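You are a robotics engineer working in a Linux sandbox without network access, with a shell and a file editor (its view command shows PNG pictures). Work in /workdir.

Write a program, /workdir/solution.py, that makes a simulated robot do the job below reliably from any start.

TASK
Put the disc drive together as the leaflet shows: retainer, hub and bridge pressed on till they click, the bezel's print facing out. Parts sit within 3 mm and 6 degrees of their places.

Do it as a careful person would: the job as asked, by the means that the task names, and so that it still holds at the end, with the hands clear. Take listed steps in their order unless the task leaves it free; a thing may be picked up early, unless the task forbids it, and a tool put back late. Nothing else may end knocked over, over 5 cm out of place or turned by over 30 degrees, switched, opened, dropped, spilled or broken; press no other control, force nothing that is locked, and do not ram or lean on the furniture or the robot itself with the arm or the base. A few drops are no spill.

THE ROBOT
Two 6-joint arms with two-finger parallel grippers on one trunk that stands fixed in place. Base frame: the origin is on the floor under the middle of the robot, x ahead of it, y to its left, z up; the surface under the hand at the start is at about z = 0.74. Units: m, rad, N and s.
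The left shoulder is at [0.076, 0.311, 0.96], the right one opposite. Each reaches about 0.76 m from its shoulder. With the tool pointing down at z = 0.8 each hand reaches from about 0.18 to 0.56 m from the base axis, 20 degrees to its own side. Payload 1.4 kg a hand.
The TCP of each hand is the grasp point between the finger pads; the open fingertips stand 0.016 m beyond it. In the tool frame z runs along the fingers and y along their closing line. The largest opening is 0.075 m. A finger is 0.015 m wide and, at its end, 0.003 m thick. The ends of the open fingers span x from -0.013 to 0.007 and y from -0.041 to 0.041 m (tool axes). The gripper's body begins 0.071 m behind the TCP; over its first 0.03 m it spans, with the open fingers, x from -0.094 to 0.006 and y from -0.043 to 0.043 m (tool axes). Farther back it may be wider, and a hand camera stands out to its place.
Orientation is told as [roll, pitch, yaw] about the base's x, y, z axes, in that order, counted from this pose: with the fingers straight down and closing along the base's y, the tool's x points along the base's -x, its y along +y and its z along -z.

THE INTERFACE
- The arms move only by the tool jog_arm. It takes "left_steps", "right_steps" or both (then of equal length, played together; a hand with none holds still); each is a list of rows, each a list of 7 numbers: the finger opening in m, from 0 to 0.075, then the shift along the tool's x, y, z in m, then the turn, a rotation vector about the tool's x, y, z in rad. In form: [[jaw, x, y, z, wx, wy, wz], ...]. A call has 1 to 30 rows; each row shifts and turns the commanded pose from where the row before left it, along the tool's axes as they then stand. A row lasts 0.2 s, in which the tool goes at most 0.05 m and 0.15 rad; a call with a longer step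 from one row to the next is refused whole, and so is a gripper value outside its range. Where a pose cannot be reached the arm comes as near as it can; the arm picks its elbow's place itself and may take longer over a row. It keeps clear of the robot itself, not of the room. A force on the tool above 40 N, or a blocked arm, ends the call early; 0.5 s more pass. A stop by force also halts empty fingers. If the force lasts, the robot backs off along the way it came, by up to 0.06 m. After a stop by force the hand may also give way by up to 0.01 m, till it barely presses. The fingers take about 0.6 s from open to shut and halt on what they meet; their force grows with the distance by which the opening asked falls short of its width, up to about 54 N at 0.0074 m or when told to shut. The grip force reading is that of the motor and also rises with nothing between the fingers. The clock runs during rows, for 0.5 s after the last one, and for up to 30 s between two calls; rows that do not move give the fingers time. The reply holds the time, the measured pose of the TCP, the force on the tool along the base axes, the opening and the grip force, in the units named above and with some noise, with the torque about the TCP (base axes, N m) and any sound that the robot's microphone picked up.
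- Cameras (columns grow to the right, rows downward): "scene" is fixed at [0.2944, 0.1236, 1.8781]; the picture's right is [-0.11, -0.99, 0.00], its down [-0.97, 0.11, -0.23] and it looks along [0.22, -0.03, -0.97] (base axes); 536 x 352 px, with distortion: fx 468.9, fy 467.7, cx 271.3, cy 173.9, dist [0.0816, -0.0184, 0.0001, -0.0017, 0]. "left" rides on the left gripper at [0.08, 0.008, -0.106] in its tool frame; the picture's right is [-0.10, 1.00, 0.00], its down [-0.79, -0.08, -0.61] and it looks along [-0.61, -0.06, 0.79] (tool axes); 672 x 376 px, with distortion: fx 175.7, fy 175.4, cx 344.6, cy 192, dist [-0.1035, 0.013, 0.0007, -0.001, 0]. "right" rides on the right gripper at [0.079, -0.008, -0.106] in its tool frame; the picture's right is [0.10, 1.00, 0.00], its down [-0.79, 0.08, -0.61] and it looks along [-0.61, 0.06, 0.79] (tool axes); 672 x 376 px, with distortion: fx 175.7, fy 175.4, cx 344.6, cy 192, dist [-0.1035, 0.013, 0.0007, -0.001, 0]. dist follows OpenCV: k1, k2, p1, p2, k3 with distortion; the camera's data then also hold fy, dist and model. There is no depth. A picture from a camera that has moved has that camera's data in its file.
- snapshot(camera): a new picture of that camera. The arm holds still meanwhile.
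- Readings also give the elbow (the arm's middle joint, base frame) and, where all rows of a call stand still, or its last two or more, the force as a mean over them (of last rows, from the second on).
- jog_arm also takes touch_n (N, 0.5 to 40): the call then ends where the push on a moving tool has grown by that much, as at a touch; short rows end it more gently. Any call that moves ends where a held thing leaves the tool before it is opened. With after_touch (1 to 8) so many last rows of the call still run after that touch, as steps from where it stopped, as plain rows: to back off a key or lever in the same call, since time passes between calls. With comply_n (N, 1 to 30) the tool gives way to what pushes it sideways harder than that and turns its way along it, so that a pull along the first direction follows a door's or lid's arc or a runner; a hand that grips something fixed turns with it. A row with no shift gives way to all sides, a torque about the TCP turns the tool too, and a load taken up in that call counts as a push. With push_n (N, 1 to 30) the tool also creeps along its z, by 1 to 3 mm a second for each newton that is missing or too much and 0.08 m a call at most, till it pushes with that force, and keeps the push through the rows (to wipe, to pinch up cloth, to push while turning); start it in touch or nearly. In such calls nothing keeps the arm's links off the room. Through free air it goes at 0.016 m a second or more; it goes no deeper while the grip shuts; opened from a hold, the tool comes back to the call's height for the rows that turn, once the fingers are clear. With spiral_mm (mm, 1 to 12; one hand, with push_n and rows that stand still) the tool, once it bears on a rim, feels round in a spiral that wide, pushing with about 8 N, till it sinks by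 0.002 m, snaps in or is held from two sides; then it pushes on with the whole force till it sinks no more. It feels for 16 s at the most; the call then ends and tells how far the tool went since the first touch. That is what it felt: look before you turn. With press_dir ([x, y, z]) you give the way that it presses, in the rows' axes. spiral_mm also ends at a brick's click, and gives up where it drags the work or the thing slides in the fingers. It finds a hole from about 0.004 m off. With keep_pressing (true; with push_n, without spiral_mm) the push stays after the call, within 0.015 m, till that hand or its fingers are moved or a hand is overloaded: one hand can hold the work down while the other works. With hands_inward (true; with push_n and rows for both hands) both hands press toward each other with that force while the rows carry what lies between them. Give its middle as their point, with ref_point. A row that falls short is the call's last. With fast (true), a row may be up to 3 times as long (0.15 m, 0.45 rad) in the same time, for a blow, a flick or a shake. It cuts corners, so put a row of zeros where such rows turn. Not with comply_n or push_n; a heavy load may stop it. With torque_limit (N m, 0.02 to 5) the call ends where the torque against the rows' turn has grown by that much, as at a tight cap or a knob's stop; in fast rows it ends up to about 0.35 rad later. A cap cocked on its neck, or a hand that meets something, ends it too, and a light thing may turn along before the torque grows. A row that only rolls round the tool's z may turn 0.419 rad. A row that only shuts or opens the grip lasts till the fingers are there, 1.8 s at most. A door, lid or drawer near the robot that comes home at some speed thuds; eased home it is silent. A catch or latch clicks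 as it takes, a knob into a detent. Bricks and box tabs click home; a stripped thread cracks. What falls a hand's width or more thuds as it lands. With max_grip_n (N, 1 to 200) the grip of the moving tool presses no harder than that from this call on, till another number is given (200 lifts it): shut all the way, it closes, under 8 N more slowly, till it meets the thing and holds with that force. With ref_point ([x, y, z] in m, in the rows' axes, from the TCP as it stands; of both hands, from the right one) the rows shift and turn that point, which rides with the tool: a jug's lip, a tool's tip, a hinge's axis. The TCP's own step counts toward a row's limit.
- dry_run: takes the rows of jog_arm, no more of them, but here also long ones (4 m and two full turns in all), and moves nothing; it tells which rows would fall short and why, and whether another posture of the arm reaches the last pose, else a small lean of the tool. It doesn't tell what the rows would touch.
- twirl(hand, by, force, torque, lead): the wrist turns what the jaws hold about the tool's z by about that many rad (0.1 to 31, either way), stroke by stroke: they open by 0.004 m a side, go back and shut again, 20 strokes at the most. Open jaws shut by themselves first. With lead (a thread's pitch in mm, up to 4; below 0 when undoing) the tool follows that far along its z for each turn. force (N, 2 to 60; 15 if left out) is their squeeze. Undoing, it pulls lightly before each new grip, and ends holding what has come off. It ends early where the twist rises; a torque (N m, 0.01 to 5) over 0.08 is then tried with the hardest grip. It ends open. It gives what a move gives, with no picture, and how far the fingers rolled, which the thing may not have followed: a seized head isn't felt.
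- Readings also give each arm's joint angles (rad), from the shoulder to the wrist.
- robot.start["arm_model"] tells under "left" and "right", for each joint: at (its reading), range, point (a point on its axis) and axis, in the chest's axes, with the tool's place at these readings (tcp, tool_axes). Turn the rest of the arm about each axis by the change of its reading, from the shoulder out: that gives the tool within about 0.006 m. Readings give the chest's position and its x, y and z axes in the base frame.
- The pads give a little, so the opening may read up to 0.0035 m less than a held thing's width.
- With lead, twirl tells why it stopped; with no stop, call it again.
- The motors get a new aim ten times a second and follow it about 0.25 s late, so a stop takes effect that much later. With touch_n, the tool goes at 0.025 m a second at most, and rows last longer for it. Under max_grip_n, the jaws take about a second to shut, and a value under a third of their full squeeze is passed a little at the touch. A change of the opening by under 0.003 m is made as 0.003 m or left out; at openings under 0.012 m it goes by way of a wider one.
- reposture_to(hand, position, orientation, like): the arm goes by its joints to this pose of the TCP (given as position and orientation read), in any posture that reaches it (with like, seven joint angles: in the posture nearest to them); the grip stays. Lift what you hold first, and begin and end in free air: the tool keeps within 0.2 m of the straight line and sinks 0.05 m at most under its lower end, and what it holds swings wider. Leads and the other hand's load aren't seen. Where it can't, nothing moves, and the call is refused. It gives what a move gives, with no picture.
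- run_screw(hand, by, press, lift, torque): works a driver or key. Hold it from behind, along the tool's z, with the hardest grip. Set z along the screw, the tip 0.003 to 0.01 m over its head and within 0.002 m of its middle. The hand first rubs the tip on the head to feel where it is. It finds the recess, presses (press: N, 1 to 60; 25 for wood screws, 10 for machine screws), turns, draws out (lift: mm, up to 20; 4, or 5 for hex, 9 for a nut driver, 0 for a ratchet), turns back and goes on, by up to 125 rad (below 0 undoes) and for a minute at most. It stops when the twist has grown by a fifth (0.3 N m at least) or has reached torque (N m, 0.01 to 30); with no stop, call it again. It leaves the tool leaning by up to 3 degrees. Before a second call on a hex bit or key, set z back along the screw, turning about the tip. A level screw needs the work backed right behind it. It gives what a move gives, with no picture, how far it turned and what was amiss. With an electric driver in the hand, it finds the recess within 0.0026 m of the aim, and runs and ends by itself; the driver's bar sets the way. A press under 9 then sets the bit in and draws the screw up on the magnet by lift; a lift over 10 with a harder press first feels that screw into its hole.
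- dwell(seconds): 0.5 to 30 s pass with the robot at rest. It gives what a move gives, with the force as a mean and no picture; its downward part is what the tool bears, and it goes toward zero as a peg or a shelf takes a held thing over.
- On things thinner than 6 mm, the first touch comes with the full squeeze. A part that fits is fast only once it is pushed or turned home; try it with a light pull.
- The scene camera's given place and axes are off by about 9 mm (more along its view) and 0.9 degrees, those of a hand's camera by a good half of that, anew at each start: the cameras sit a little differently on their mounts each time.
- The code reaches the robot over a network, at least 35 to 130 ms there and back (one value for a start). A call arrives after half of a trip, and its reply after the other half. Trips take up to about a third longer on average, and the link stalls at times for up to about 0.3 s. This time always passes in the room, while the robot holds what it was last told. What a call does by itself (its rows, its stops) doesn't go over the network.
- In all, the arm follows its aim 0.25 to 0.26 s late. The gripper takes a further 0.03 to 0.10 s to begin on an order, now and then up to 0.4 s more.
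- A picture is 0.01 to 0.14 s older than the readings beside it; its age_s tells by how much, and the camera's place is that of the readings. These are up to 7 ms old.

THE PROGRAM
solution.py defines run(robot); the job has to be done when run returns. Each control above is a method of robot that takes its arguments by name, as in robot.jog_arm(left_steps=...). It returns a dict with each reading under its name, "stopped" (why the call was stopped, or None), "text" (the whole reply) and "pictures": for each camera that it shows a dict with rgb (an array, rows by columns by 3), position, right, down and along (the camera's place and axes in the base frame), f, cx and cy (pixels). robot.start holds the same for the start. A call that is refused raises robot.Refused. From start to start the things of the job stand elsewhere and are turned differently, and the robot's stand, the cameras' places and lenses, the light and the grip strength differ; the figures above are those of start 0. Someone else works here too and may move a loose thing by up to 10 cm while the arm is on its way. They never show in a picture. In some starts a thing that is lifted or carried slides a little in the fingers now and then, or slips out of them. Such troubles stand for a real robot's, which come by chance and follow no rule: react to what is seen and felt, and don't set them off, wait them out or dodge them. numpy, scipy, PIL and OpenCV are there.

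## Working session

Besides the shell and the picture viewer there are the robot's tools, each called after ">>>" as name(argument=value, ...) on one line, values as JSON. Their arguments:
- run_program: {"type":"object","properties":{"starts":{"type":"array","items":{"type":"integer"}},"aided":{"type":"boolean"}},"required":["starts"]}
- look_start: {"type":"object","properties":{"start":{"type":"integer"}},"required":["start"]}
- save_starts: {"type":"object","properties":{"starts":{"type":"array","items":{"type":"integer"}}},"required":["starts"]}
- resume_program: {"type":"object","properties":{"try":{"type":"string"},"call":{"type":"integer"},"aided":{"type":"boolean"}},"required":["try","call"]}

Start 0 reads:
clock: 0.0
left_position: [0.328, 0.5181, 0.9585]
left_orientation: [0.01, -0.01, 0.012]
left_wrist_force: [0.4, -0.1, -0.6]
left_moment: [0.02, -0.01, 0.01]
left_grip_width: 0.0749
left_gripper_force: 0.2
left_joint angles: [-0.609, 0.41, 0.0, 1.414, 1.304, 1.574, -0.597]
left_elbow: [0.163, 0.3721, 1.202]
right_position: [0.2588, -0.4632, 0.9835]
right_orientation: [0.005, 0.019, -0.012]
right_wrist_force: [-0.5, 0.5, -0.3]
right_moment: [-0.02, -0.01, -0.03]
right_grip_width: 0.0749
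right_gripper_force: 0.0
right_joint angles: [-0.59, 0.096, 0.0, 1.714, 1.351, 1.578, -0.578]
right_elbow: [0.0979, -0.325, 1.2229]
chest position: [-0.0001, -0.0, 0.9599]
chest axes: [[1.0, 0.0, 0.0], [0.0, 1.0, 0.0], [0.0, 0.0, 1.0]]
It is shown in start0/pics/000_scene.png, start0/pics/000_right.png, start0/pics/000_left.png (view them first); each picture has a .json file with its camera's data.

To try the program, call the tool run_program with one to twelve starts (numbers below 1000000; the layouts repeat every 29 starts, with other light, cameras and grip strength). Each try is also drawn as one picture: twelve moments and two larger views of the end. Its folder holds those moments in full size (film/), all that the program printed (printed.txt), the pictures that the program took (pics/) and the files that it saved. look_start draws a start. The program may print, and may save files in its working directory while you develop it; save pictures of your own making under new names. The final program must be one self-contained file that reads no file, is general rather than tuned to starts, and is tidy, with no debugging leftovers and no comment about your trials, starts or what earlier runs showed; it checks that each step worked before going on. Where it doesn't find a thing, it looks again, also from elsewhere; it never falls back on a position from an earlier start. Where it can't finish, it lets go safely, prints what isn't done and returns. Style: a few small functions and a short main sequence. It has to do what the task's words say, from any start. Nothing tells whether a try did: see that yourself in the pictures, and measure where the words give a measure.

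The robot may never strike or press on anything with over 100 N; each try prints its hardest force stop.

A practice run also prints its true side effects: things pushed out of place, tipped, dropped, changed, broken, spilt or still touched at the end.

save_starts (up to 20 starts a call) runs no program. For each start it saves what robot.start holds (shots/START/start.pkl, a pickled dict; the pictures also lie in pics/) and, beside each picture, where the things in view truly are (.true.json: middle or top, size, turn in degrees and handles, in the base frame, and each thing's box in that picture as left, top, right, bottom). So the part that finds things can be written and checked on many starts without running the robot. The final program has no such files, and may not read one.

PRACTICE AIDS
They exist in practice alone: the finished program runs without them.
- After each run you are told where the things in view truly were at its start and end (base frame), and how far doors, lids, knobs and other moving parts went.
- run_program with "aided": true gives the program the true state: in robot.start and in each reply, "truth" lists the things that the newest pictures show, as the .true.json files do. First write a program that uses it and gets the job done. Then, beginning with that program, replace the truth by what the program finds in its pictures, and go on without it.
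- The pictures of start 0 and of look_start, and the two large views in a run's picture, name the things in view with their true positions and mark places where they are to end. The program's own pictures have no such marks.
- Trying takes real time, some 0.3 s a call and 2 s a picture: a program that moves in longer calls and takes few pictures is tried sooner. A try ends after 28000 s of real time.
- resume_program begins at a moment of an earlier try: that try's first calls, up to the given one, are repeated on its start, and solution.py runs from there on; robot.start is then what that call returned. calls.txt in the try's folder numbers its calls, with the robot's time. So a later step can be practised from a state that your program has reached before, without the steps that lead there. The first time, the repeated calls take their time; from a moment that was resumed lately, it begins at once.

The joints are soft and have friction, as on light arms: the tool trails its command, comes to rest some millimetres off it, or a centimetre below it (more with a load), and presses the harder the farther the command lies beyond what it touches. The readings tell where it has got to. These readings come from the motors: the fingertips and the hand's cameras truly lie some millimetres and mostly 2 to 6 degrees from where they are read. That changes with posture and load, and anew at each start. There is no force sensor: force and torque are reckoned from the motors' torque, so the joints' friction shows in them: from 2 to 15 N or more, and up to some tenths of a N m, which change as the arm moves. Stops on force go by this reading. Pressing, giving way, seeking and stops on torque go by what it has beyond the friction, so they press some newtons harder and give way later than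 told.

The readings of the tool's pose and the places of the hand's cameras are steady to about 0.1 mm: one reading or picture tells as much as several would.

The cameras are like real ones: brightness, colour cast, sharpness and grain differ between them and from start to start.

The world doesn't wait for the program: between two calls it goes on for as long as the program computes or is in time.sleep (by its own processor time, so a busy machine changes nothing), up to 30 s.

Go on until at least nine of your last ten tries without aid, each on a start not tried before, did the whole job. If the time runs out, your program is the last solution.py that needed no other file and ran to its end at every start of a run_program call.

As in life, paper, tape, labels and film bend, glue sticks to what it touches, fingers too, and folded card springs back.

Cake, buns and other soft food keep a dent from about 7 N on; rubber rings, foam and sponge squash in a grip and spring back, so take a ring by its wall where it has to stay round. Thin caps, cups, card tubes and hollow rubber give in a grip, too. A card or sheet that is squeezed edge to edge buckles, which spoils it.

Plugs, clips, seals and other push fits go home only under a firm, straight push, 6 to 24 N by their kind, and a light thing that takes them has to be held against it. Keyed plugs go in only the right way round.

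```bash
cd /workdir; ls -laR . | head -50; for f in start0/pics/*.json; do echo $f; cat $f; echo; done; nproc; python3 -V
```

```text
.:
total 16
drwxr-xr-x  4 agent agent 4096 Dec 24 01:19 .
drwxr-xr-x 22 root  root  4096 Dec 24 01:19 ..
drwxr-xr-x  2 agent agent 4096 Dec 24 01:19 pics
drwxr-xr-x  3 agent agent 4096 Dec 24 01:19 start0

./pics:
total 8
drwxr-xr-x 2 agent agent 4096 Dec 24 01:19 .
drwxr-xr-x 4 agent agent 4096 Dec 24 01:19 ..

./start0:
total 12
drwxr-xr-x 3 agent agent 4096 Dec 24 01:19 .
drwxr-xr-x 4 agent agent 4096 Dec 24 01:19 ..
drwxr-xr-x 2 agent agent 4096 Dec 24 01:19 pics

./start0/pics:
total 1008
drwxr-xr-x 2 agent agent   4096 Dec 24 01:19 .
drwxr-xr-x 3 agent agent   4096 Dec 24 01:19 ..
-rw-r--r-- 1 agent agent    276 Jan  1  1970 000_left.json
-rw-r--r-- 1 agent agent 361121 Jan  1  1970 000_left.png
-rw-r--r-- 1 agent agent    273 Jan  1  1970 000_right.json
-rw-r--r-- 1 agent agent 384304 Jan  1  1970 000_right.png
-rw-r--r-- 1 agent agent    275 Jan  1  1970 000_scene.json
-rw-r--r-- 1 agent agent 262056 Jan  1  1970 000_scene.png
start0/pics/000_left.json
{"position": [0.2473, 0.5236, 1.0643], "right": [0.0855, 0.9962, 0.0113], "down": [0.7813, -0.0741, 0.6198], "along": [0.6183, -0.0442, -0.7847], "f": 175.7, "cx": 344.6, "cy": 192.0, "fy": 175.4, "dist": [-0.1035, 0.013, 0.0007, -0.001, 0], "model": "radial", "age_s": 0.107}
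start0/pics/000_right.json
{"position": [0.1805, -0.47, 1.0917], "right": [-0.0854, 0.9963, 0.006], "down": [0.7989, 0.0648, 0.5979], "along": [0.5953, 0.0559, -0.8016], "f": 175.7, "cx": 344.6, "cy": 192.0, "fy": 175.4, "dist": [-0.1035, 0.013, 0.0007, -0.001, 0], "model": "radial", "age_s": 0.105}
start0/pics/000_scene.json
{"position": [0.2944, 0.1236, 1.8781], "right": [-0.1109, -0.9938, 0.0], "down": [-0.9682, 0.108, -0.2259], "along": [0.2245, -0.025, -0.9742], "f": 468.9, "cx": 271.3, "cy": 173.9, "fy": 467.7, "dist": [0.0816, -0.0184, 0.0001, -0.0017, 0], "model": "radial", "age_s": 0.09}
2
Python 3.13.15
```

View /workdir/start0/pics/000_scene.png

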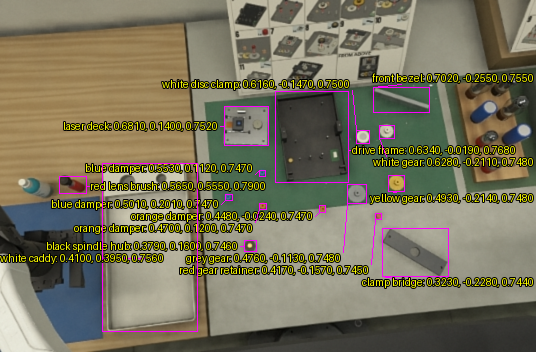

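View /workdir/start0/pics/000_right.png

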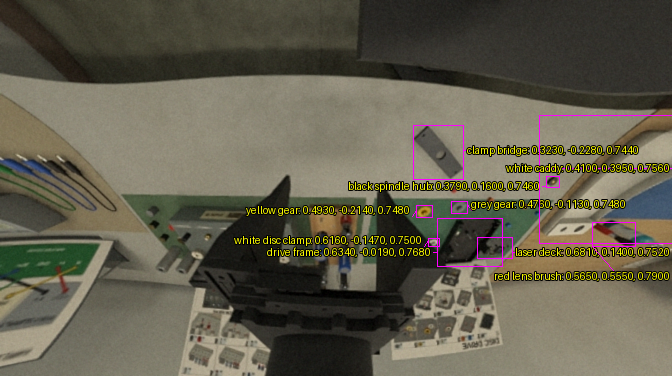

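View /workdir/start0/pics/000_left.png

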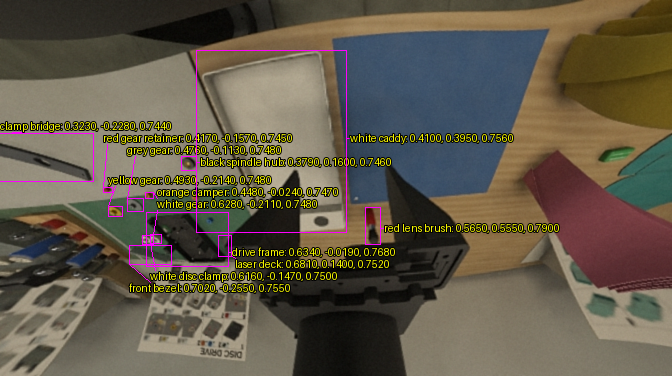

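>>> save_starts(starts=[0,1,2,3,4,5,6,7,8,9,10,11,12,13,14,15,16,17,18,19])

```text
shots/0: start.pkl, pics/000_scene.true.json, pics/000_right.true.json, pics/000_left.true.json
shots/1: start.pkl, pics/000_scene.true.json, pics/000_right.true.json, pics/000_left.true.json
shots/2: start.pkl, pics/000_scene.true.json, pics/000_right.true.json, pics/000_left.true.json
shots/3: start.pkl, pics/000_scene.true.json, pics/000_right.true.json, pics/000_left.true.json
shots/4: start.pkl, pics/000_scene.true.json, pics/000_right.true.json, pics/000_left.true.json
shots/5: start.pkl, pics/000_scene.true.json, pics/000_right.true.json, pics/000_left.true.json
shots/6: start.pkl, pics/000_scene.true.json, pics/000_right.true.json, pics/000_left.true.json
shots/7: start.pkl, pics/000_scene.true.json, pics/000_right.true.json, pics/000_left.true.json
shots/8: start.pkl, pics/000_scene.true.json, pics/000_right.true.json, pics/000_left.true.json
shots/9: start.pkl, pics/000_scene.true.json, pics/000_right.true.json, pics/000_left.true.json
shots/10: start.pkl, pics/000_scene.true.json, pics/000_right.true.json, pics/000_left.true.json
shots/11: start.pkl, pics/000_scene.true.json, pics/000_right.true.json, pics/000_left.true.json
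shots/12: start.pkl, pics/000_scene.true.json, pics/000_right.true.json, pics/000_left.true.json
shots/13: start.pkl, pics/000_scene.true.json, pics/000_right.true.json, pics/000_left.true.json
shots/14: start.pkl, pics/000_scene.true.json, pics/000_right.true.json, pics/000_left.true.json
shots/15: start.pkl, pics/000_scene.true.json, pics/000_right.true.json, pics/000_left.true.json
shots/16: start.pkl, pics/000_scene.true.json, pics/000_right.true.json, pics/000_left.true.json
shots/17: start.pkl, pics/000_scene.true.json, pics/000_right.true.json, pics/000_left.true.json
shots/18: start.pkl, pics/000_scene.true.json, pics/000_right.true.json, pics/000_left.true.json
shots/19: start.pkl, pics/000_scene.true.json, pics/000_right.true.json, pics/000_left.true.json
```

>>> look_start(start=1)

```text
clock: 0.0
left_position: [0.3488, 0.1884, 0.9584]
left_orientation: [0.009, -0.007, -0.011]
left_wrist_force: [0.1, -0.1, -1.2]
left_moment: [-0.01, 0.01, -0.02]
left_grip_width: 0.0749
left_gripper_force: 0.0
left_joint angles: [0.33, 0.302, 0.0, 1.562, 1.274, 1.581, 0.319]
left_elbow: [0.1529, 0.2682, 1.2119]
right_position: [0.2728, -0.4527, 0.9553]
right_orientation: [0.002, 0.007, -0.012]
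right_wrist_force: [0.1, -0.4, 0.4]
right_moment: [-0.01, -0.02, 0.0]
right_grip_width: 0.0749
right_gripper_force: 0.0
right_joint angles: [-0.538, 0.113, 0.0, 1.805, 1.23, 1.573, -0.525]
right_elbow: [0.103, -0.326, 1.2219]
chest position: [0.0, 0.0001, 0.9599]
chest axes: [[1.0, 0.0, 0.0], [0.0, 1.0, 0.0], [0.0, 0.0, 1.0]]
pictures: runs/002_start1/pics/000_scene.png, runs/002_start1/pics/000_right.png, runs/002_start1/pics/000_left.png
```

>>> save_starts(starts=[20,21,22,23,24,25,26,27,28,29,30,31,32,33,34,35,36,37,38,39])

```text
shots/20: start.pkl, pics/000_scene.true.json, pics/000_right.true.json, pics/000_left.true.json
shots/21: start.pkl, pics/000_scene.true.json, pics/000_right.true.json, pics/000_left.true.json
shots/22: start.pkl, pics/000_scene.true.json, pics/000_right.true.json, pics/000_left.true.json
shots/23: start.pkl, pics/000_scene.true.json, pics/000_right.true.json, pics/000_left.true.json
shots/24: start.pkl, pics/000_scene.true.json, pics/000_right.true.json, pics/000_left.true.json
shots/25: start.pkl, pics/000_scene.true.json, pics/000_right.true.json, pics/000_left.true.json
shots/26: start.pkl, pics/000_scene.true.json, pics/000_right.true.json, pics/000_left.true.json
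shots/27: start.pkl, pics/000_scene.true.json, pics/000_right.true.json, pics/000_left.true.json
shots/28: start.pkl, pics/000_scene.true.json, pics/000_right.true.json, pics/000_left.true.json
shots/29: start.pkl, pics/000_scene.true.json, pics/000_right.true.json, pics/000_left.true.json
shots/30: start.pkl, pics/000_scene.true.json, pics/000_right.true.json, pics/000_left.true.json
shots/31: start.pkl, pics/000_scene.true.json, pics/000_right.true.json, pics/000_left.true.json
shots/32: start.pkl, pics/000_scene.true.json, pics/000_right.true.json, pics/000_left.true.json
shots/33: start.pkl, pics/000_scene.true.json, pics/000_right.true.json, pics/000_left.true.json
shots/34: start.pkl, pics/000_scene.true.json, pics/000_right.true.json, pics/000_left.true.json
shots/35: start.pkl, pics/000_scene.true.json, pics/000_right.true.json, pics/000_left.true.json
shots/36: start.pkl, pics/000_scene.true.json, pics/000_right.true.json, pics/000_left.true.json
shots/37: start.pkl, pics/000_scene.true.json, pics/000_right.true.json, pics/000_left.true.json
shots/38: start.pkl, pics/000_scene.true.json, pics/000_right.true.json, pics/000_left.true.json
shots/39: start.pkl, pics/000_scene.true.json, pics/000_right.true.json, pics/000_left.true.json
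```

```bash
cd /workdir; ls shots/0 shots/0/pics; cat shots/0/pics/000_scene.true.json; echo; python3 -c "
import pickle
d=pickle.load(open('shots/0/start.pkl','rb'))
for k,v in d.items():
    if k=='pictures':
        for c,p in v.items(): print(c,{a:(b if a!='rgb' else b.shape) for a,b in p.items()})
    else: print(k,v)
"; python3 -c "import cv2,scipy,numpy; print(cv2.__version__,scipy.__version__,numpy.__version__)"; pip list 2>/dev/null; free -g; which gcc g++ cc
```

```text
shots/0:
pics
start.pkl

shots/0/pics:
000_left.json
000_left.png
000_left.true.json
000_right.json
000_right.png
000_right.true.json
000_scene.json
000_scene.png
000_scene.true.json
{"time_s": 0.0, "things": [{"name": "drive frame", "centre": [0.634, -0.019, 0.768], "size": [0.15, 0.214, 0.054], "yaw": -89.0, "tilt": 0, "foot_top_z": [0.741, 0.795], "box": [275, 91, 348, 182]}, {"name": "orange damper", "centre": [0.448, -0.024, 0.747], "size": [0.014, 0.014, 0.011], "yaw": -49.0, "tilt": 11, "foot_top_z": [0.739, 0.754], "box": [319, 205, 325, 212]}, {"name": "orange damper", "centre": [0.47, 0.12, 0.747], "size": [0.014, 0.014, 0.011], "yaw": 56.0, "tilt": 0, "foot_top_z": [0.741, 0.752], "box": [259, 203, 266, 209]}, {"name": "blue damper", "centre": [0.501, 0.201, 0.747], "size": [0.014, 0.014, 0.011], "yaw": -97.0, "tilt": 0, "foot_top_z": [0.741, 0.752], "box": [225, 194, 232, 200]}, {"name": "blue damper", "centre": [0.553, 0.112, 0.747], "size": [0.014, 0.014, 0.011], "yaw": -164.0, "tilt": 0, "foot_top_z": [0.741, 0.752], "box": [259, 170, 265, 176]}, {"name": "white gear", "centre": [0.628, -0.211, 0.748], "size": [0.033, 0.032, 0.014], "yaw": 176.0, "tilt": 0, "foot_top_z": [0.741, 0.755], "box": [379, 125, 394, 138]}, {"name": "yellow gear", "centre": [0.493, -0.214, 0.748], "size":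 [0.037, 0.035, 0.014], "yaw": -45.0, "tilt": 0, "foot_top_z": [0.741, 0.755], "box": [388, 175, 404, 191]}, {"name": "grey gear", "centre": [0.476, -0.113, 0.748], "size": [0.043, 0.041, 0.014], "yaw": 113.0, "tilt": 0, "foot_top_z": [0.741, 0.755], "box": [347, 184, 366, 203]}, {"name": "laser deck", "centre": [0.681, 0.14, 0.752], "size": [0.1, 0.11, 0.022], "yaw": -8.0, "tilt": 0, "foot_top_z": [0.741, 0.763], "box": [224, 106, 268, 145]}, {"name": "white disc clamp", "centre": [0.616, -0.147, 0.75], "size": [0.032, 0.032, 0.017], "yaw": -52.0, "tilt": 0, "foot_top_z": [0.741, 0.758], "box": [356, 130, 369, 143]}, {"name": "front bezel", "centre": [0.702, -0.255, 0.755], "size": [0.14, 0.01, 0.028], "yaw": 64.0, "tilt": 0, "foot_top_z": [0.741, 0.769], "box": [373, 87, 429, 112]}, {"name": "red gear retainer", "centre": [0.417, -0.157, 0.745], "size": [0.014, 0.014, 0.011], "yaw": -68.0, "tilt": 0, "foot_top_z": [0.74, 0.751], "box": [375, 213, 381, 219]}, {"name": "black spindle hub", "centre": [0.379, 0.16, 0.746], "size": [0.028, 0.027, 0.013], "yaw": -156.0, "tilt": 0, "foot_top_z": [0.74, 0.753], "box": [244, 240, 256, 251]}, {"name": "clamp bridge", "centre": [0.323, -0.228, 0.744], "size": [0.15, 0.038, 0.008], "yaw": 52.0, "tilt": 0, "foot_top_z": [0.74, 0.748], "box": [382, 228, 448, 276]}, {"name": "white caddy", "centre": [0.41, 0.395, 0.756], "size": [0.195, 0.37, 0.032], "yaw": -90.0, "tilt": 0, "foot_top_z": [0.74, 0.772], "box": [102, 163, 197, 331]}, {"name": "red lens brush", "centre": [0.565, 0.555, 0.79], "size": [0.024, 0.024, 0.101], "yaw": 90.0, "tilt": 0, "foot_top_z": [0.74, 0.841], "box": [59, 176, 86, 193]}]}
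stopped None
text clock: 0.0
left_position: [0.328, 0.5181, 0.9585]
left_orientation: [0.01, -0.01, 0.012]
left_wrist_force: [0.4, -0.1, -0.6]
left_moment: [0.02, -0.01, 0.01]
left_grip_width: 0.0749
left_gripper_force: 0.2
left_joint angles: [-0.609, 0.41, 0.0, 1.414, 1.304, 1.574, -0.597]
left_elbow: [0.163, 0.3721, 1.202]
right_position: [0.2588, -0.4632, 0.9835]
right_orientation: [0.005, 0.019, -0.012]
right_wrist_force: [-0.5, 0.5, -0.3]
right_moment: [-0.02, -0.01, -0.03]
right_grip_width: 0.0749
right_gripper_force: 0.0
right_joint angles: [-0.59, 0.096, 0.0, 1.714, 1.351, 1.578, -0.578]
right_elbow: [0.0979, -0.325, 1.2229]
chest position: [-0.0001, -0.0, 0.9599]
chest axes: [[1.0, 0.0, 0.0], [0.0, 1.0, 0.0], [0.0, 0.0, 1.0]]
clock 0.0
left_position [0.328, 0.5181, 0.9585]
left_orientation [0.01, -0.01, 0.012]
left_wrist_force [0.4, -0.1, -0.6]
left_moment [0.02, -0.01, 0.01]
left_grip_width 0.0749
left_gripper_force 0.2
left_joint angles [-0.609, 0.41, 0.0, 1.414, 1.304, 1.574, -0.597]
left_elbow [0.163, 0.3721, 1.202]
right_position [0.2588, -0.4632, 0.9835]
right_orientation [0.005, 0.019, -0.012]
right_wrist_force [-0.5, 0.5, -0.3]
right_moment [-0.02, -0.01, -0.03]
right_grip_width 0.0749
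right_gripper_force 0.0
right_joint angles [-0.59, 0.096, 0.0, 1.714, 1.351, 1.578, -0.578]
right_elbow [0.0979, -0.325, 1.2229]
chest position [-0.0001, -0.0, 0.9599]
chest axes [[1.0, 0.0, 0.0], [0.0, 1.0, 0.0], [0.0, 0.0, 1.0]]
scene {'position': array([0.2944, 0.1236, 1.8781]), 'right': array([-0.1109, -0.9938,  0.    ]), 'down': array([-0.9682,  0.108 , -0.2259]), 'along': array([ 0.2245, -0.025 , -0.9742]), 'f': 468.9, 'cx': 271.3, 'cy': 173.9, 'fy': 467.7, 'dist': array([ 0.0816, -0.0184,  0.0001, -0.0017,  0.    ]), 'model': 'radial', 'age_s': 0.09, 'rgb': (352, 536, 3)}
right {'position': array([ 0.1805, -0.47  ,  1.0917]), 'right': array([-0.0854,  0.9963,  0.006 ]), 'down': array([0.7989, 0.0648, 0.5979]), 'along': array([ 0.5953,  0.0559, -0.8016]), 'f': 175.7, 'cx': 344.6, 'cy': 192.0, 'fy': 175.4, 'dist': array([-0.1035,  0.013 ,  0.0007, -0.001 ,  0.    ]), 'model': 'radial', 'age_s': 0.105, 'rgb': (376, 672, 3)}
left {'position': array([0.2473, 0.5236, 1.0643]), 'right': array([0.0855, 0.9962, 0.0113]), 'down': array([ 0.7813, -0.0741,  0.6198]), 'along': array([ 0.6183, -0.0442, -0.7847]), 'f': 175.7, 'cx': 344.6, 'cy': 192.0, 'fy': 175.4, 'dist': array([-0.1035,  0.013 ,  0.0007, -0.001 ,  0.    ]), 'model': 'radial', 'age_s': 0.107, 'rgb': (376, 672, 3)}
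arm_model {'left': {'at': [-0.60982, 0.40998, 0.0, 1.41284, 1.30446, 1.57429, -0.59708], 'range': [[-2.58309, 3.01942], [-1.53589, 2.05949], [0.0, 0.0], [0.03491, 3.05433], [-1.53589, 1.53589], [0.03491, 3.10669], [-2.05949, 2.05949]], 'point': [[0.06, 0.3, -0.0409], [0.0764, 0.3114, 0.0], [0.0764, 0.3114, 0.0], [0.1627, 0.3717, 0.2421], [0.3694, 0.5162, 0.2391], [0.4026, 0.5394, 0.1657], [0.3706, 0.5172, 0.1298]], 'axis': [[0.0, 0.0, -1.0], [-0.5727, 0.8197, 0.0], [0.0, 0.0, 0.0], [-0.5727, 0.8197, 0.0], [-0.5727, 0.8197, 0.0], [0.8197, 0.5727, 0.0143], [-0.0097, -0.011, 0.9999]], 'slides': [False, False, False, False, False, False, False], 'tcp': [0.3279, 0.5181, -0.0016], 'tool_axes': [[-0.9999, -0.0127, -0.0098], [-0.0129, 0.9999, 0.0109], [0.0097, 0.011, -0.9999]]}, 'right': {'at': [-0.5894, 0.09582, 0.0, 1.71461, 1.35001, 1.57725, -0.57788], 'range': [[-2.58309, 3.01942], [-1.53589, 2.05949], [0.0, 0.0], [0.03491, 3.05433], [-1.53589, 1.53589], [0.03491, 3.10669], [-2.05949, 2.05949]], 'point': [[0.06, -0.3, -0.0409], [0.0766, -0.3111, 0.0], [0.0766, -0.3111, 0.0], [0.0976, -0.3251, 0.2628], [0.3073, -0.4654, 0.2629], [0.339, -0.4866, 0.1882], [0.3055, -0.4644, 0.1536]], 'axis': [[0.0, 0.0, 1.0], [0.5559, 0.8312, 0.0], [0.0, 0.0, 0.0], [0.5559, 0.8312, 0.0], [0.5559, 0.8312, 0.0], [-0.8311, 0.5558, 0.0189], [-0.0193, 0.0051, -0.9998]], 'slides': [False, False, False, False, False, False, False], 'tcp': [0.2589, -0.4633, 0.0235], 'tool_axes': [[-0.9997, 0.0115, 0.0194], [0.0116, 0.9999, 0.0048], [-0.0193, 0.0051, -0.9998]]}}
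4.12.0 1.16.1 2.3.5
               total        used        free      shared  buff/cache   available
Mem:               3           0           3           0           0           3
Swap:              0           0           0which: no gcc in (/usr/local/sbin:/usr/local/bin:/usr/sbin:/usr/bin:/sbin:/bin)
which: no g++ in (/usr/local/sbin:/usr/local/bin:/usr/sbin:/usr/bin:/sbin:/bin)
which: no cc in (/usr/local/sbin:/usr/local/bin:/usr/sbin:/usr/bin:/sbin:/bin)
```

```bash
cd /workdir; mkdir -p v; python3 -c "
import pickle,cv2,numpy as np
ims=[pickle.load(open(f'shots/{i}/start.pkl','rb'))['pictures']['scene']['rgb'][...,::-1] for i in range(29)]
print([i.shape for i in ims])
cv2.imwrite('v/a.png',cv2.resize(ims[0],None,fx=3,fy=3,interpolation=cv2.INTER_CUBIC))
cv2.imwrite('v/b.png',np.vstack([np.hstack(ims[i*3:i*3+3]) for i in range(4)]))
"
```

```text
[(352, 536, 3), (352, 536, 3), (352, 536, 3), (352, 536, 3), (352, 536, 3), (352, 536, 3), (352, 536, 3), (352, 536, 3), (352, 536, 3), (352, 536, 3), (352, 536, 3), (352, 536, 3), (352, 536, 3), (352, 536, 3), (352, 536, 3), (352, 536, 3), (352, 536, 3), (352, 536, 3), (352, 536, 3), (352, 536, 3), (352, 536, 3), (352, 536, 3), (352, 536, 3), (352, 536, 3), (352, 536, 3), (352, 536, 3), (352, 536, 3), (352, 536, 3), (352, 536, 3)]
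```

View /workdir/v/a.png

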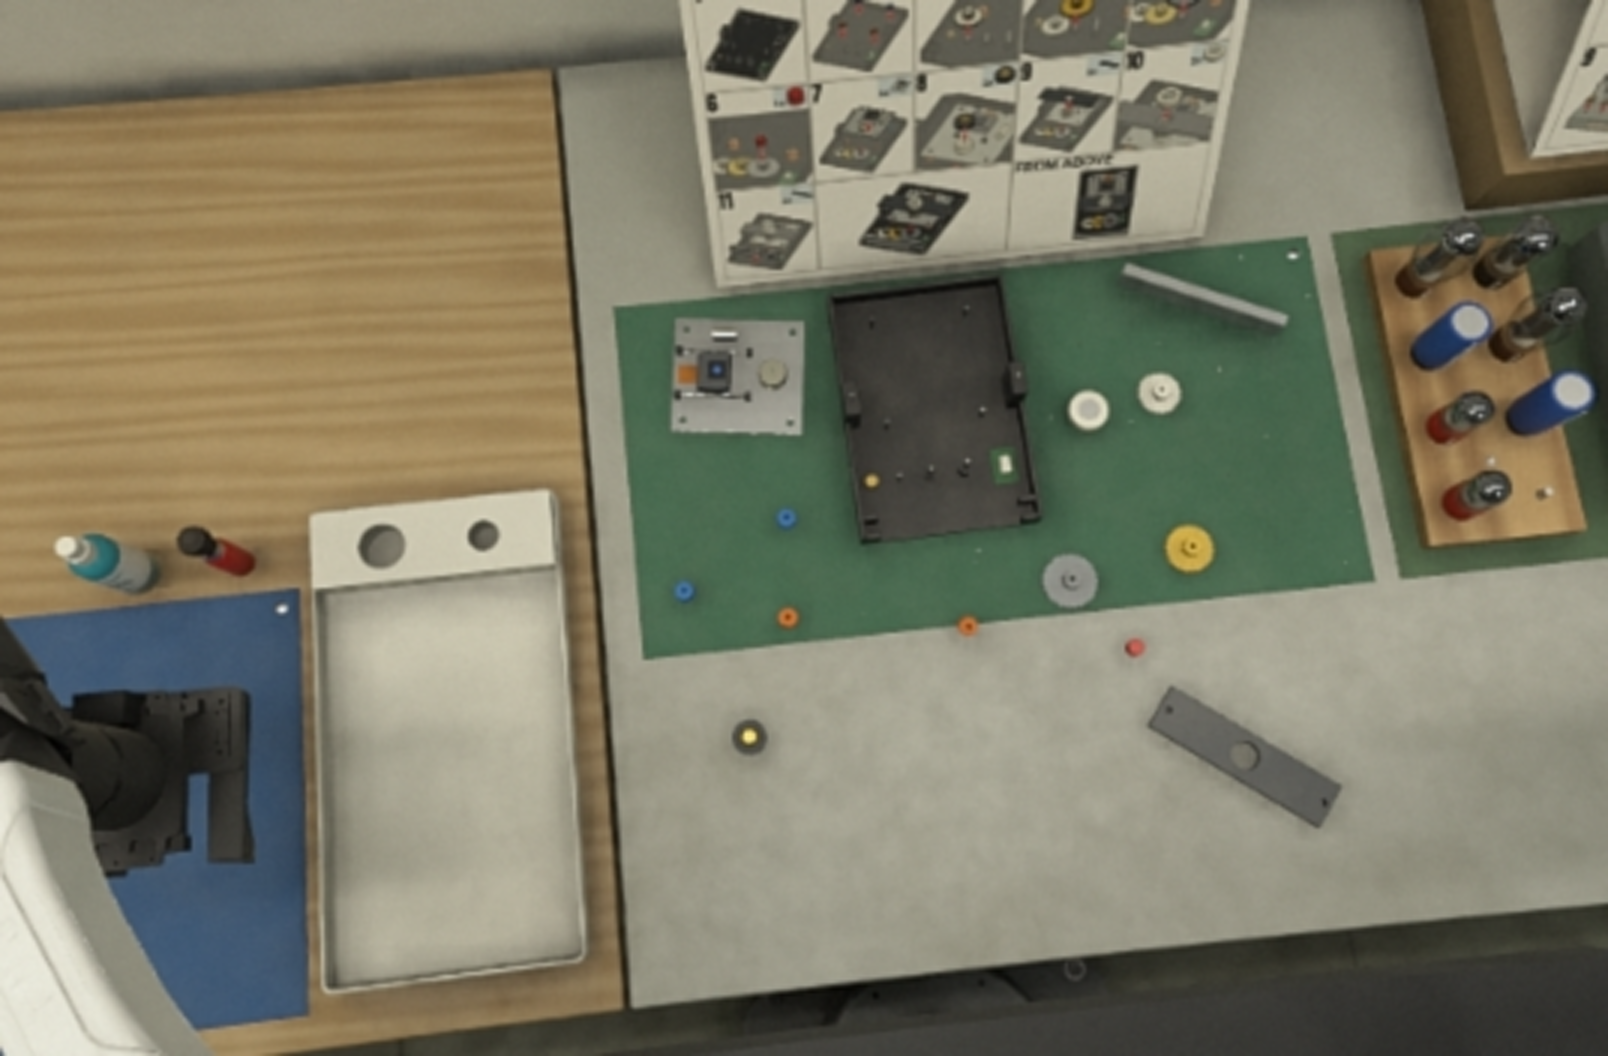

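View /workdir/v/b.png

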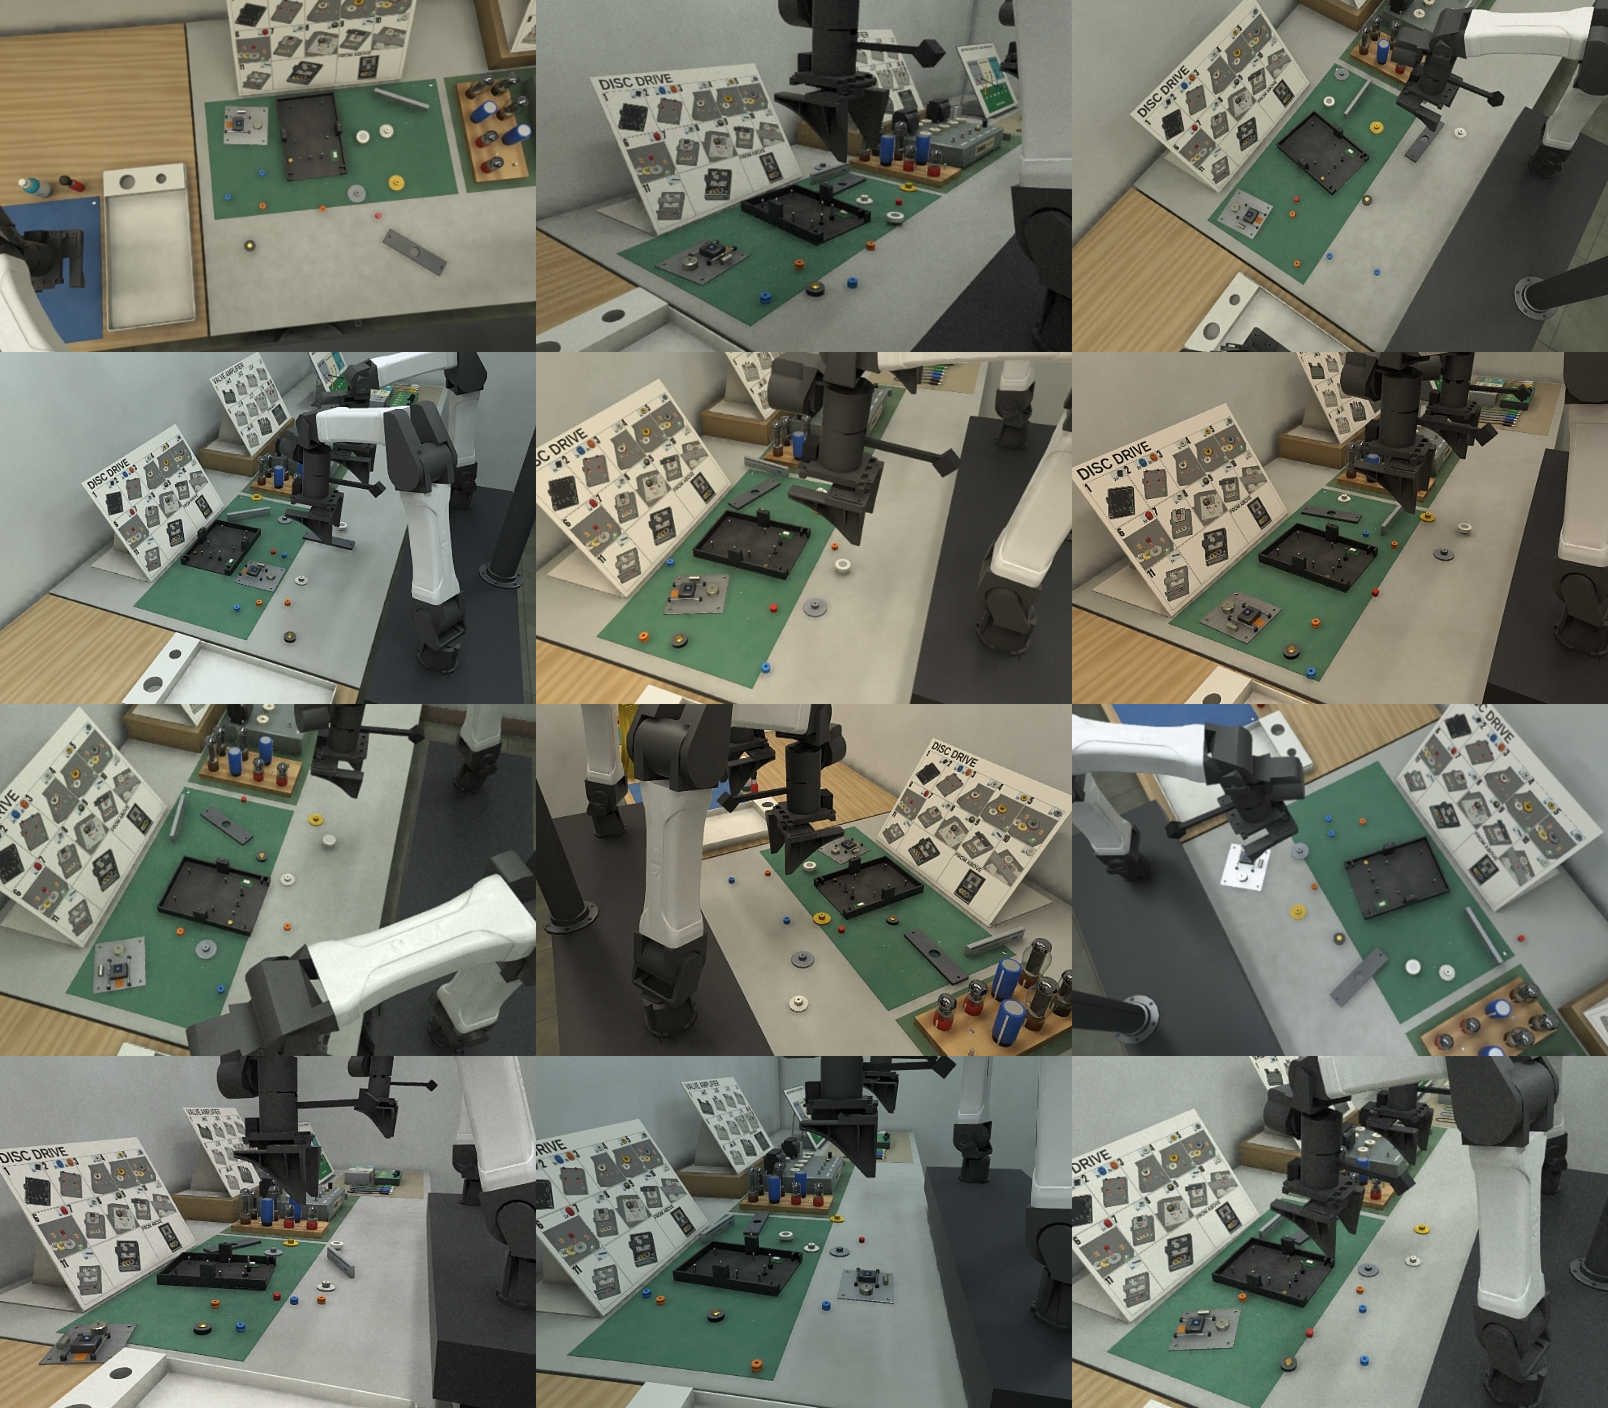

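```bash
cd /workdir; cat > stats.py <<'E'
import json,pickle,numpy as np,collections
T={}
for s in range(29):
    th={}
    for c in ['scene','left','right']:
        for t in json.load(open(f'shots/{s}/pics/000_{c}.true.json'))['things']:
            th[(t['name'],tuple(t['centre']))]=t
    T[s]=list(th.values())
by=collections.defaultdict(list)
for s in T:
    for t in T[s]: by[t['name']].append((s,t))
for n,l in by.items():
    c=np.array([t['centre'] for s,t in l]); 
    print(n,len(l),'x',c[:,0].min(),c[:,0].max(),'y',c[:,1].min(),c[:,1].max(),'z',c[:,2].min(),c[:,2].max(),set(tuple(t['size']) for s,t in l), 'tilt',sorted(t['tilt'] for s,t in l)[-4:], set(k for s,t in l for k in t)-{'name','centre','size','yaw','tilt','foot_top_z','box'})
for n in ['drive frame','laser deck','front bezel','clamp bridge']:
    print(n,[(s,t['centre'][0],t['centre'][1],t['yaw']) for s,t in by[n]])
E
python3 stats.py; python3 -c "
import pickle,numpy as np
for s in range(0,40):
    d=pickle.load(open(f'/workdir/shots/{s}/start.pkl','rb'));p=d['pictures']
    print(s,p['scene']['position'],p['scene']['f'],p['left']['f'],p['left']['cx'],p['left']['dist'][:2],p['right']['f'],d['left_position'],d['right_position'])
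"
```

```text
drive frame 29 x 0.458 0.659 y -0.095 0.147 z 0.768 0.768 {(0.15, 0.214, 0.054)} tilt [0, 0, 0, 0] set()
orange damper 57 x 0.237 0.732 y -0.167 0.417 z 0.745 0.747 {(0.014, 0.014, 0.011)} tilt [0, 0, 8, 11] set()
blue damper 58 x 0.265 0.696 y -0.092 0.435 z 0.745 0.747 {(0.014, 0.014, 0.011)} tilt [0, 0, 0, 7] set()
white gear 29 x 0.268 0.642 y -0.347 0.143 z 0.747 0.748 {(0.033, 0.032, 0.014)} tilt [0, 0, 0, 0] set()
yellow gear 29 x 0.291 0.685 y -0.358 0.072 z 0.747 0.748 {(0.037, 0.035, 0.014)} tilt [0, 0, 3, 3] set()
grey gear 29 x 0.296 0.723 y -0.373 0.25 z 0.747 0.748 {(0.043, 0.041, 0.014)} tilt [0, 0, 2, 3] set()
laser deck 29 x 0.268 0.681 y 0.066 0.37 z 0.751 0.752 {(0.1, 0.11, 0.022)} tilt [0, 0, 0, 1] set()
white disc clamp 29 x 0.291 0.637 y -0.354 0.152 z 0.748 0.75 {(0.032, 0.032, 0.017)} tilt [5, 6, 6, 6] set()
front bezel 29 x 0.315 0.749 y -0.346 -0.031 z 0.746 0.755 {(0.14, 0.01, 0.028)} tilt [1, 1, 4, 85] set()
red gear retainer 27 x 0.312 0.739 y -0.294 0.282 z 0.745 0.747 {(0.014, 0.014, 0.011)} tilt [0, 8, 11, 11] set()
black spindle hub 29 x 0.275 0.611 y -0.168 0.409 z 0.746 0.748 {(0.028, 0.027, 0.013)} tilt [4, 4, 5, 6] set()
clamp bridge 29 x 0.312 0.687 y -0.338 -0.032 z 0.744 0.745 {(0.15, 0.038, 0.008)} tilt [0, 0, 1, 1] set()
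white caddy 7 x 0.36 0.41 y 0.345 0.545 z 0.756 0.756 {(0.195, 0.37, 0.032)} tilt [0, 0, 0, 0] set()
red lens brush 2 x 0.515 0.565 y 0.555 0.605 z 0.79 0.79 {(0.024, 0.024, 0.101)} tilt [0, 0] set()
small red valve 38 x 0.454 0.568 y -0.481 -0.231 z 0.784 0.784 {(0.03, 0.03, 0.078)} tilt [0, 0, 0, 0] set()
blue can capacitor 14 x 0.518 0.582 y -0.495 -0.295 z 0.79 0.79 {(0.035, 0.035, 0.089)} tilt [0, 0, 0, 0] set()
drive frame [(0, 0.634, -0.019, -89.0), (1, 0.563, 0.026, -97.0), (2, 0.562, -0.084, -100.0), (3, 0.659, -0.004, -179.0), (4, 0.549, 0.13, -90.0), (5, 0.554, 0.147, -93.0), (6, 0.553, 0.097, -90.0), (7, 0.566, -0.042, -89.0), (8, 0.57, 0.031, -101.0), (9, 0.567, 0.033, -81.0), (10, 0.547, 0.053, -96.0), (11, 0.548, 0.09, -90.0), (12, 0.582, -0.063, -91.0), (13, 0.575, -0.081, -89.0), (14, 0.623, 0.004, -90.0), (15, 0.548, 0.14, -90.0), (16, 0.553, 0.088, -86.0), (17, 0.556, -0.037, -97.0), (18, 0.535, 0.005, -92.0), (19, 0.555, 0.106, -95.0), (20, 0.611, -0.095, -90.0), (21, 0.559, 0.014, -89.0), (22, 0.595, -0.024, -80.0), (23, 0.554, 0.027, -88.0), (24, 0.545, 0.057, -85.0), (25, 0.613, -0.003, -89.0), (26, 0.458, -0.052, -90.0), (27, 0.545, -0.051, -89.0), (28, 0.562, -0.021, -95.0)]
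laser deck [(0, 0.681, 0.14, -8.0), (1, 0.574, 0.269, -174.0), (2, 0.633, 0.173, 95.0), (3, 0.509, 0.07, -89.0), (4, 0.589, 0.294, -69.0), (5, 0.598, 0.37, 86.0), (6, 0.681, 0.307, 26.0), (7, 0.606, 0.138, -78.0), (8, 0.268, 0.236, -39.0), (9, 0.629, 0.356, 18.0), (10, 0.293, 0.066, -179.0), (11, 0.579, 0.282, -64.0), (12, 0.667, 0.182, -167.0), (13, 0.597, 0.144, 62.0), (14, 0.653, 0.186, 94.0), (15, 0.573, 0.346, 164.0), (16, 0.603, 0.255, 170.0), (17, 0.58, 0.145, 88.0), (18, 0.606, 0.223, 16.0), (19, 0.553, 0.273, -176.0), (20, 0.65, 0.113, 2.0), (21, 0.578, 0.265, 39.0), (22, 0.644, 0.202, 112.0), (23, 0.593, 0.196, -134.0), (24, 0.612, 0.268, -5.0), (25, 0.602, 0.2, 176.0), (26, 0.558, 0.135, -100.0), (27, 0.512, 0.181, 90.0), (28, 0.632, 0.145, 100.0)]
front bezel [(0, 0.702, -0.255, 64.0), (1, 0.659, -0.196, -95.0), (2, 0.572, -0.281, -89.0), (3, 0.658, -0.183, 39.0), (4, 0.656, -0.167, 171.0), (5, 0.459, -0.069, 88.0), (6, 0.719, -0.089, -79.0), (7, 0.681, -0.324, -3.0), (8, 0.662, -0.188, -93.0), (9, 0.338, -0.09, 120.0), (10, 0.667, -0.123, -98.0), (11, 0.641, -0.075, -92.0), (12, 0.541, -0.281, 161.0), (13, 0.683, -0.286, -96.0), (14, 0.69, -0.183, 81.0), (15, 0.643, -0.031, -102.0), (16, 0.664, -0.102, -115.0), (17, 0.738, -0.346, 22.0), (18, 0.315, -0.172, -28.0), (19, 0.655, -0.109, -93.0), (20, 0.749, -0.334, -72.0), (21, 0.66, -0.21, -91.0), (22, 0.508, -0.184, -3.0), (23, 0.745, -0.232, 170.0), (24, 0.657, -0.277, 4.0), (25, 0.734, -0.205, -89.0), (26, 0.682, -0.308, -127.0), (27, 0.674, -0.276, -91.0), (28, 0.525, -0.157, 175.0)]
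clamp bridge [(0, 0.323, -0.228, 52.0), (1, 0.601, -0.161, -90.0), (2, 0.345, -0.274, -94.0), (3, 0.386, -0.153, -1.0), (4, 0.634, -0.052, -111.0), (5, 0.612, -0.032, -173.0), (6, 0.6, -0.109, -25.0), (7, 0.558, -0.292, -91.0), (8, 0.374, -0.13, 15.0), (9, 0.616, -0.159, -122.0), (10, 0.594, -0.2, -85.0), (11, 0.549, -0.099, 76.0), (12, 0.687, -0.249, 90.0), (13, 0.312, -0.082, -11.0), (14, 0.569, -0.262, -159.0), (15, 0.521, -0.048, 50.0), (16, 0.588, -0.128, -85.0), (17, 0.584, -0.277, -113.0), (18, 0.609, -0.199, -90.0), (19, 0.6, -0.15, -85.0), (20, 0.366, -0.338, -6.0), (21, 0.504, -0.197, 107.0), (22, 0.685, -0.235, 91.0), (23, 0.584, -0.183, -90.0), (24, 0.517, -0.146, -101.0), (25, 0.648, -0.177, -87.0), (26, 0.643, -0.082, 67.0), (27, 0.582, -0.294, -73.0), (28, 0.482, -0.26, -27.0)]
0 [0.2944 0.1236 1.8781] 468.9 175.7 344.6 [-0.1035  0.013 ] 175.7 [0.328, 0.5181, 0.9585] [0.2588, -0.4632, 0.9835]
1 [0.0386 0.6934 1.114 ] 468.9 175.7 344.6 [-0.1035  0.013 ] 175.7 [0.3488, 0.1884, 0.9584] [0.2728, -0.4527, 0.9553]
2 [0.2336 0.3031 1.7976] 423.0 175.7 344.6 [-0.1035  0.013 ] 175.7 [0.2855, 0.4253, 0.9552] [0.3193, -0.2306, 0.9569]
3 [0.1124 0.963  1.5535] 468.9 175.7 344.6 [-0.1035  0.013 ] 175.7 [0.3155, 0.1021, 0.959] [0.2936, -0.1547, 0.9817]
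4 [0.1735 0.7805 1.3878] 437.5 175.7 344.6 [-0.1035  0.013 ] 175.7 [0.2768, 0.2825, 0.9995] [0.3073, -0.3755, 0.9533]
5 [0.1561 0.8746 1.3327] 456.9 175.7 344.6 [-0.1035  0.013 ] 175.7 [0.3331, 0.2126, 0.9821] [0.3148, -0.1048, 0.9583]
6 [0.2773 0.6239 1.6409] 468.9 175.7 344.6 [-0.1035  0.013 ] 175.7 [0.2604, 0.4692, 0.991] [0.3042, -0.1317, 0.9584]
7 [ 0.0472 -0.759   1.4031] 452.3 175.7 344.6 [-0.1035  0.013 ] 175.7 [0.3043, 0.1419, 0.9973] [0.3083, -0.1237, 0.9581]
8 [ 0.2622 -0.252   1.7945] 468.9 175.7 344.6 [-0.1035  0.013 ] 175.7 [0.2869, 0.1715, 0.9952] [0.2672, -0.451, 0.9553]
9 [0.193  0.8737 1.0776] 468.9 175.7 344.6 [-0.1035  0.013 ] 175.7 [0.3456, 0.1937, 0.9572] [0.2736, -0.4518, 1.0146]
10 [0.2717 0.7654 1.1459] 409.8 175.7 344.6 [-0.1035  0.013 ] 175.7 [0.2933, 0.1586, 1.0026] [0.2689, -0.4556, 1.0189]
11 [0.102  0.7504 1.3482] 454.5 175.7 344.6 [-0.1035  0.013 ] 175.7 [0.3414, 0.1996, 0.9569] [0.3107, -0.1231, 0.9817]
12 [ 0.2757 -0.6284  1.6788] 468.9 175.7 344.6 [-0.1035  0.013 ] 175.7 [0.2785, 0.4372, 1.0053] [0.2968, -0.5491, 0.9588]
13 [0.2027 0.6926 1.1649] 441.5 175.7 344.6 [-0.1035  0.013 ] 175.7 [0.2643, 0.0586, 0.9907] [0.2283, -0.4995, 1.0051]
14 [0.3357 0.0499 1.7998] 452.6 175.7 344.6 [-0.1035  0.013 ] 175.7 [0.2884, 0.1676, 1.002] [0.2761, -0.4498, 0.9557]
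15 [0.2211 0.8468 1.3218] 454.5 175.7 344.6 [-0.1035  0.013 ] 175.7 [0.3217, 0.2248, 0.9852] [0.3158, -0.106, 0.9575]
16 [0.2499 0.7823 1.3913] 450.0 175.7 344.6 [-0.1035  0.013 ] 175.7 [0.3385, 0.2034, 0.9579] [0.3225, -0.0809, 0.9578]
17 [0.2564 0.7284 1.1562] 468.9 175.7 344.6 [-0.1035  0.013 ] 175.7 [0.3219, 0.0924, 0.9577] [0.3175, -0.2329, 0.9573]
18 [0.2771 0.1312 1.82  ] 468.9 175.7 344.6 [-0.1035  0.013 ] 175.7 [0.2753, 0.4484, 1.0016] [0.3502, -0.1817, 0.9578]
19 [ 0.2238 -0.526   1.6717] 468.9 175.7 344.6 [-0.1035  0.013 ] 175.7 [0.3482, 0.1896, 0.9579] [0.2846, -0.4217, 0.9555]
20 [0.2957 0.077  1.7245] 468.9 175.7 344.6 [-0.1035  0.013 ] 175.7 [0.3131, 0.1091, 0.9598] [0.246, -0.4798, 0.9854]
21 [-0.0279  0.737   1.0601] 468.9 175.7 344.6 [-0.1035  0.013 ] 175.7 [0.2996, 0.1439, 1.009] [0.3141, -0.1106, 0.9579]
22 [0.2151 0.6317 1.3877] 408.8 175.7 344.6 [-0.1035  0.013 ] 175.7 [0.3214, 0.0782, 0.9604] [0.3098, -0.5383, 0.9576]
23 [ 0.2613 -0.2203  1.7541] 467.9 175.7 344.6 [-0.1035  0.013 ] 175.7 [0.3125, 0.2431, 0.9836] [0.2933, -0.4071, 0.9546]
24 [0.0242 0.6557 1.4603] 468.9 175.7 344.6 [-0.1035  0.013 ] 175.7 [0.305, 0.139, 1.0115] [0.3254, -0.0818, 0.9569]
25 [0.0963 0.7099 1.2402] 468.9 175.7 344.6 [-0.1035  0.013 ] 175.7 [0.3216, 0.0791, 0.9603] [0.2523, -0.472, 1.0109]
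26 [ 0.1727 -0.7347  1.5014] 465.2 175.7 344.6 [-0.1035  0.013 ] 175.7 [0.3194, 0.0999, 0.9585] [0.3351, -0.2079, 0.9578]
27 [0.1778 0.7187 1.0854] 468.9 175.7 344.6 [-0.1035  0.013 ] 175.7 [0.2643, 0.0604, 0.9827] [0.3472, -0.1863, 0.9579]
28 [0.2432 0.4334 1.7804] 468.9 175.7 344.6 [-0.1035  0.013 ] 175.7 [0.3203, 0.5259, 0.9582] [0.2999, -0.1422, 0.9575]
29 [0.3149 0.7217 1.1196] 468.9 175.7 344.6 [-0.1035  0.013 ] 175.7 [0.3102, 0.1178, 0.9579] [0.3507, -0.1809, 0.9577]
30 [0.1552 0.656  1.3324] 427.0 175.7 344.6 [-0.1035  0.013 ] 175.7 [0.2857, 0.1723, 0.9956] [0.2701, -0.4504, 0.9563]
31 [ 0.3248 -0.8896  1.0758] 457.6 175.7 344.6 [-0.1035  0.013 ] 175.7 [0.2844, 0.4255, 0.9533] [0.2924, -0.1591, 1.0039]
32 [-0.0082  0.9399  1.5147] 468.9 175.7 344.6 [-0.1035  0.013 ] 175.7 [0.3144, 0.1072, 0.9589] [0.3538, -0.1717, 0.958]
33 [-0.0917  0.7322  1.2244] 468.9 175.7 344.6 [-0.1035  0.013 ] 175.7 [0.3043, 0.3622, 0.957] [0.307, -0.3756, 0.954]
34 [0.1173 0.8429 1.3638] 448.4 175.7 344.6 [-0.1035  0.013 ] 175.7 [0.3373, 0.2057, 0.9578] [0.3206, -0.0842, 0.9584]
35 [0.3072 0.9952 1.0558] 468.9 175.7 344.6 [-0.1035  0.013 ] 175.7 [0.2604, 0.469, 0.9939] [0.3535, -0.1793, 0.9578]
36 [0.239  0.6076 1.4814] 468.9 175.7 344.6 [-0.1035  0.013 ] 175.7 [0.3136, 0.1132, 0.9858] [0.3447, -0.19, 0.9575]
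37 [0.2761 0.8459 1.27  ] 447.1 175.7 344.6 [-0.1035  0.013 ] 175.7 [0.3063, 0.1386, 0.9583] [0.3022, -0.1417, 0.9835]
38 [0.1848 0.765  1.3718] 443.2 175.7 344.6 [-0.1035  0.013 ] 175.7 [0.3026, 0.1409, 0.9828] [0.2734, -0.4518, 0.9994]
39 [0.2591 0.8332 1.0977] 459.7 175.7 344.6 [-0.1035  0.013 ] 175.7 [0.3505, 0.1774, 0.9579] [0.2572, -0.0821, 1.0194]
```

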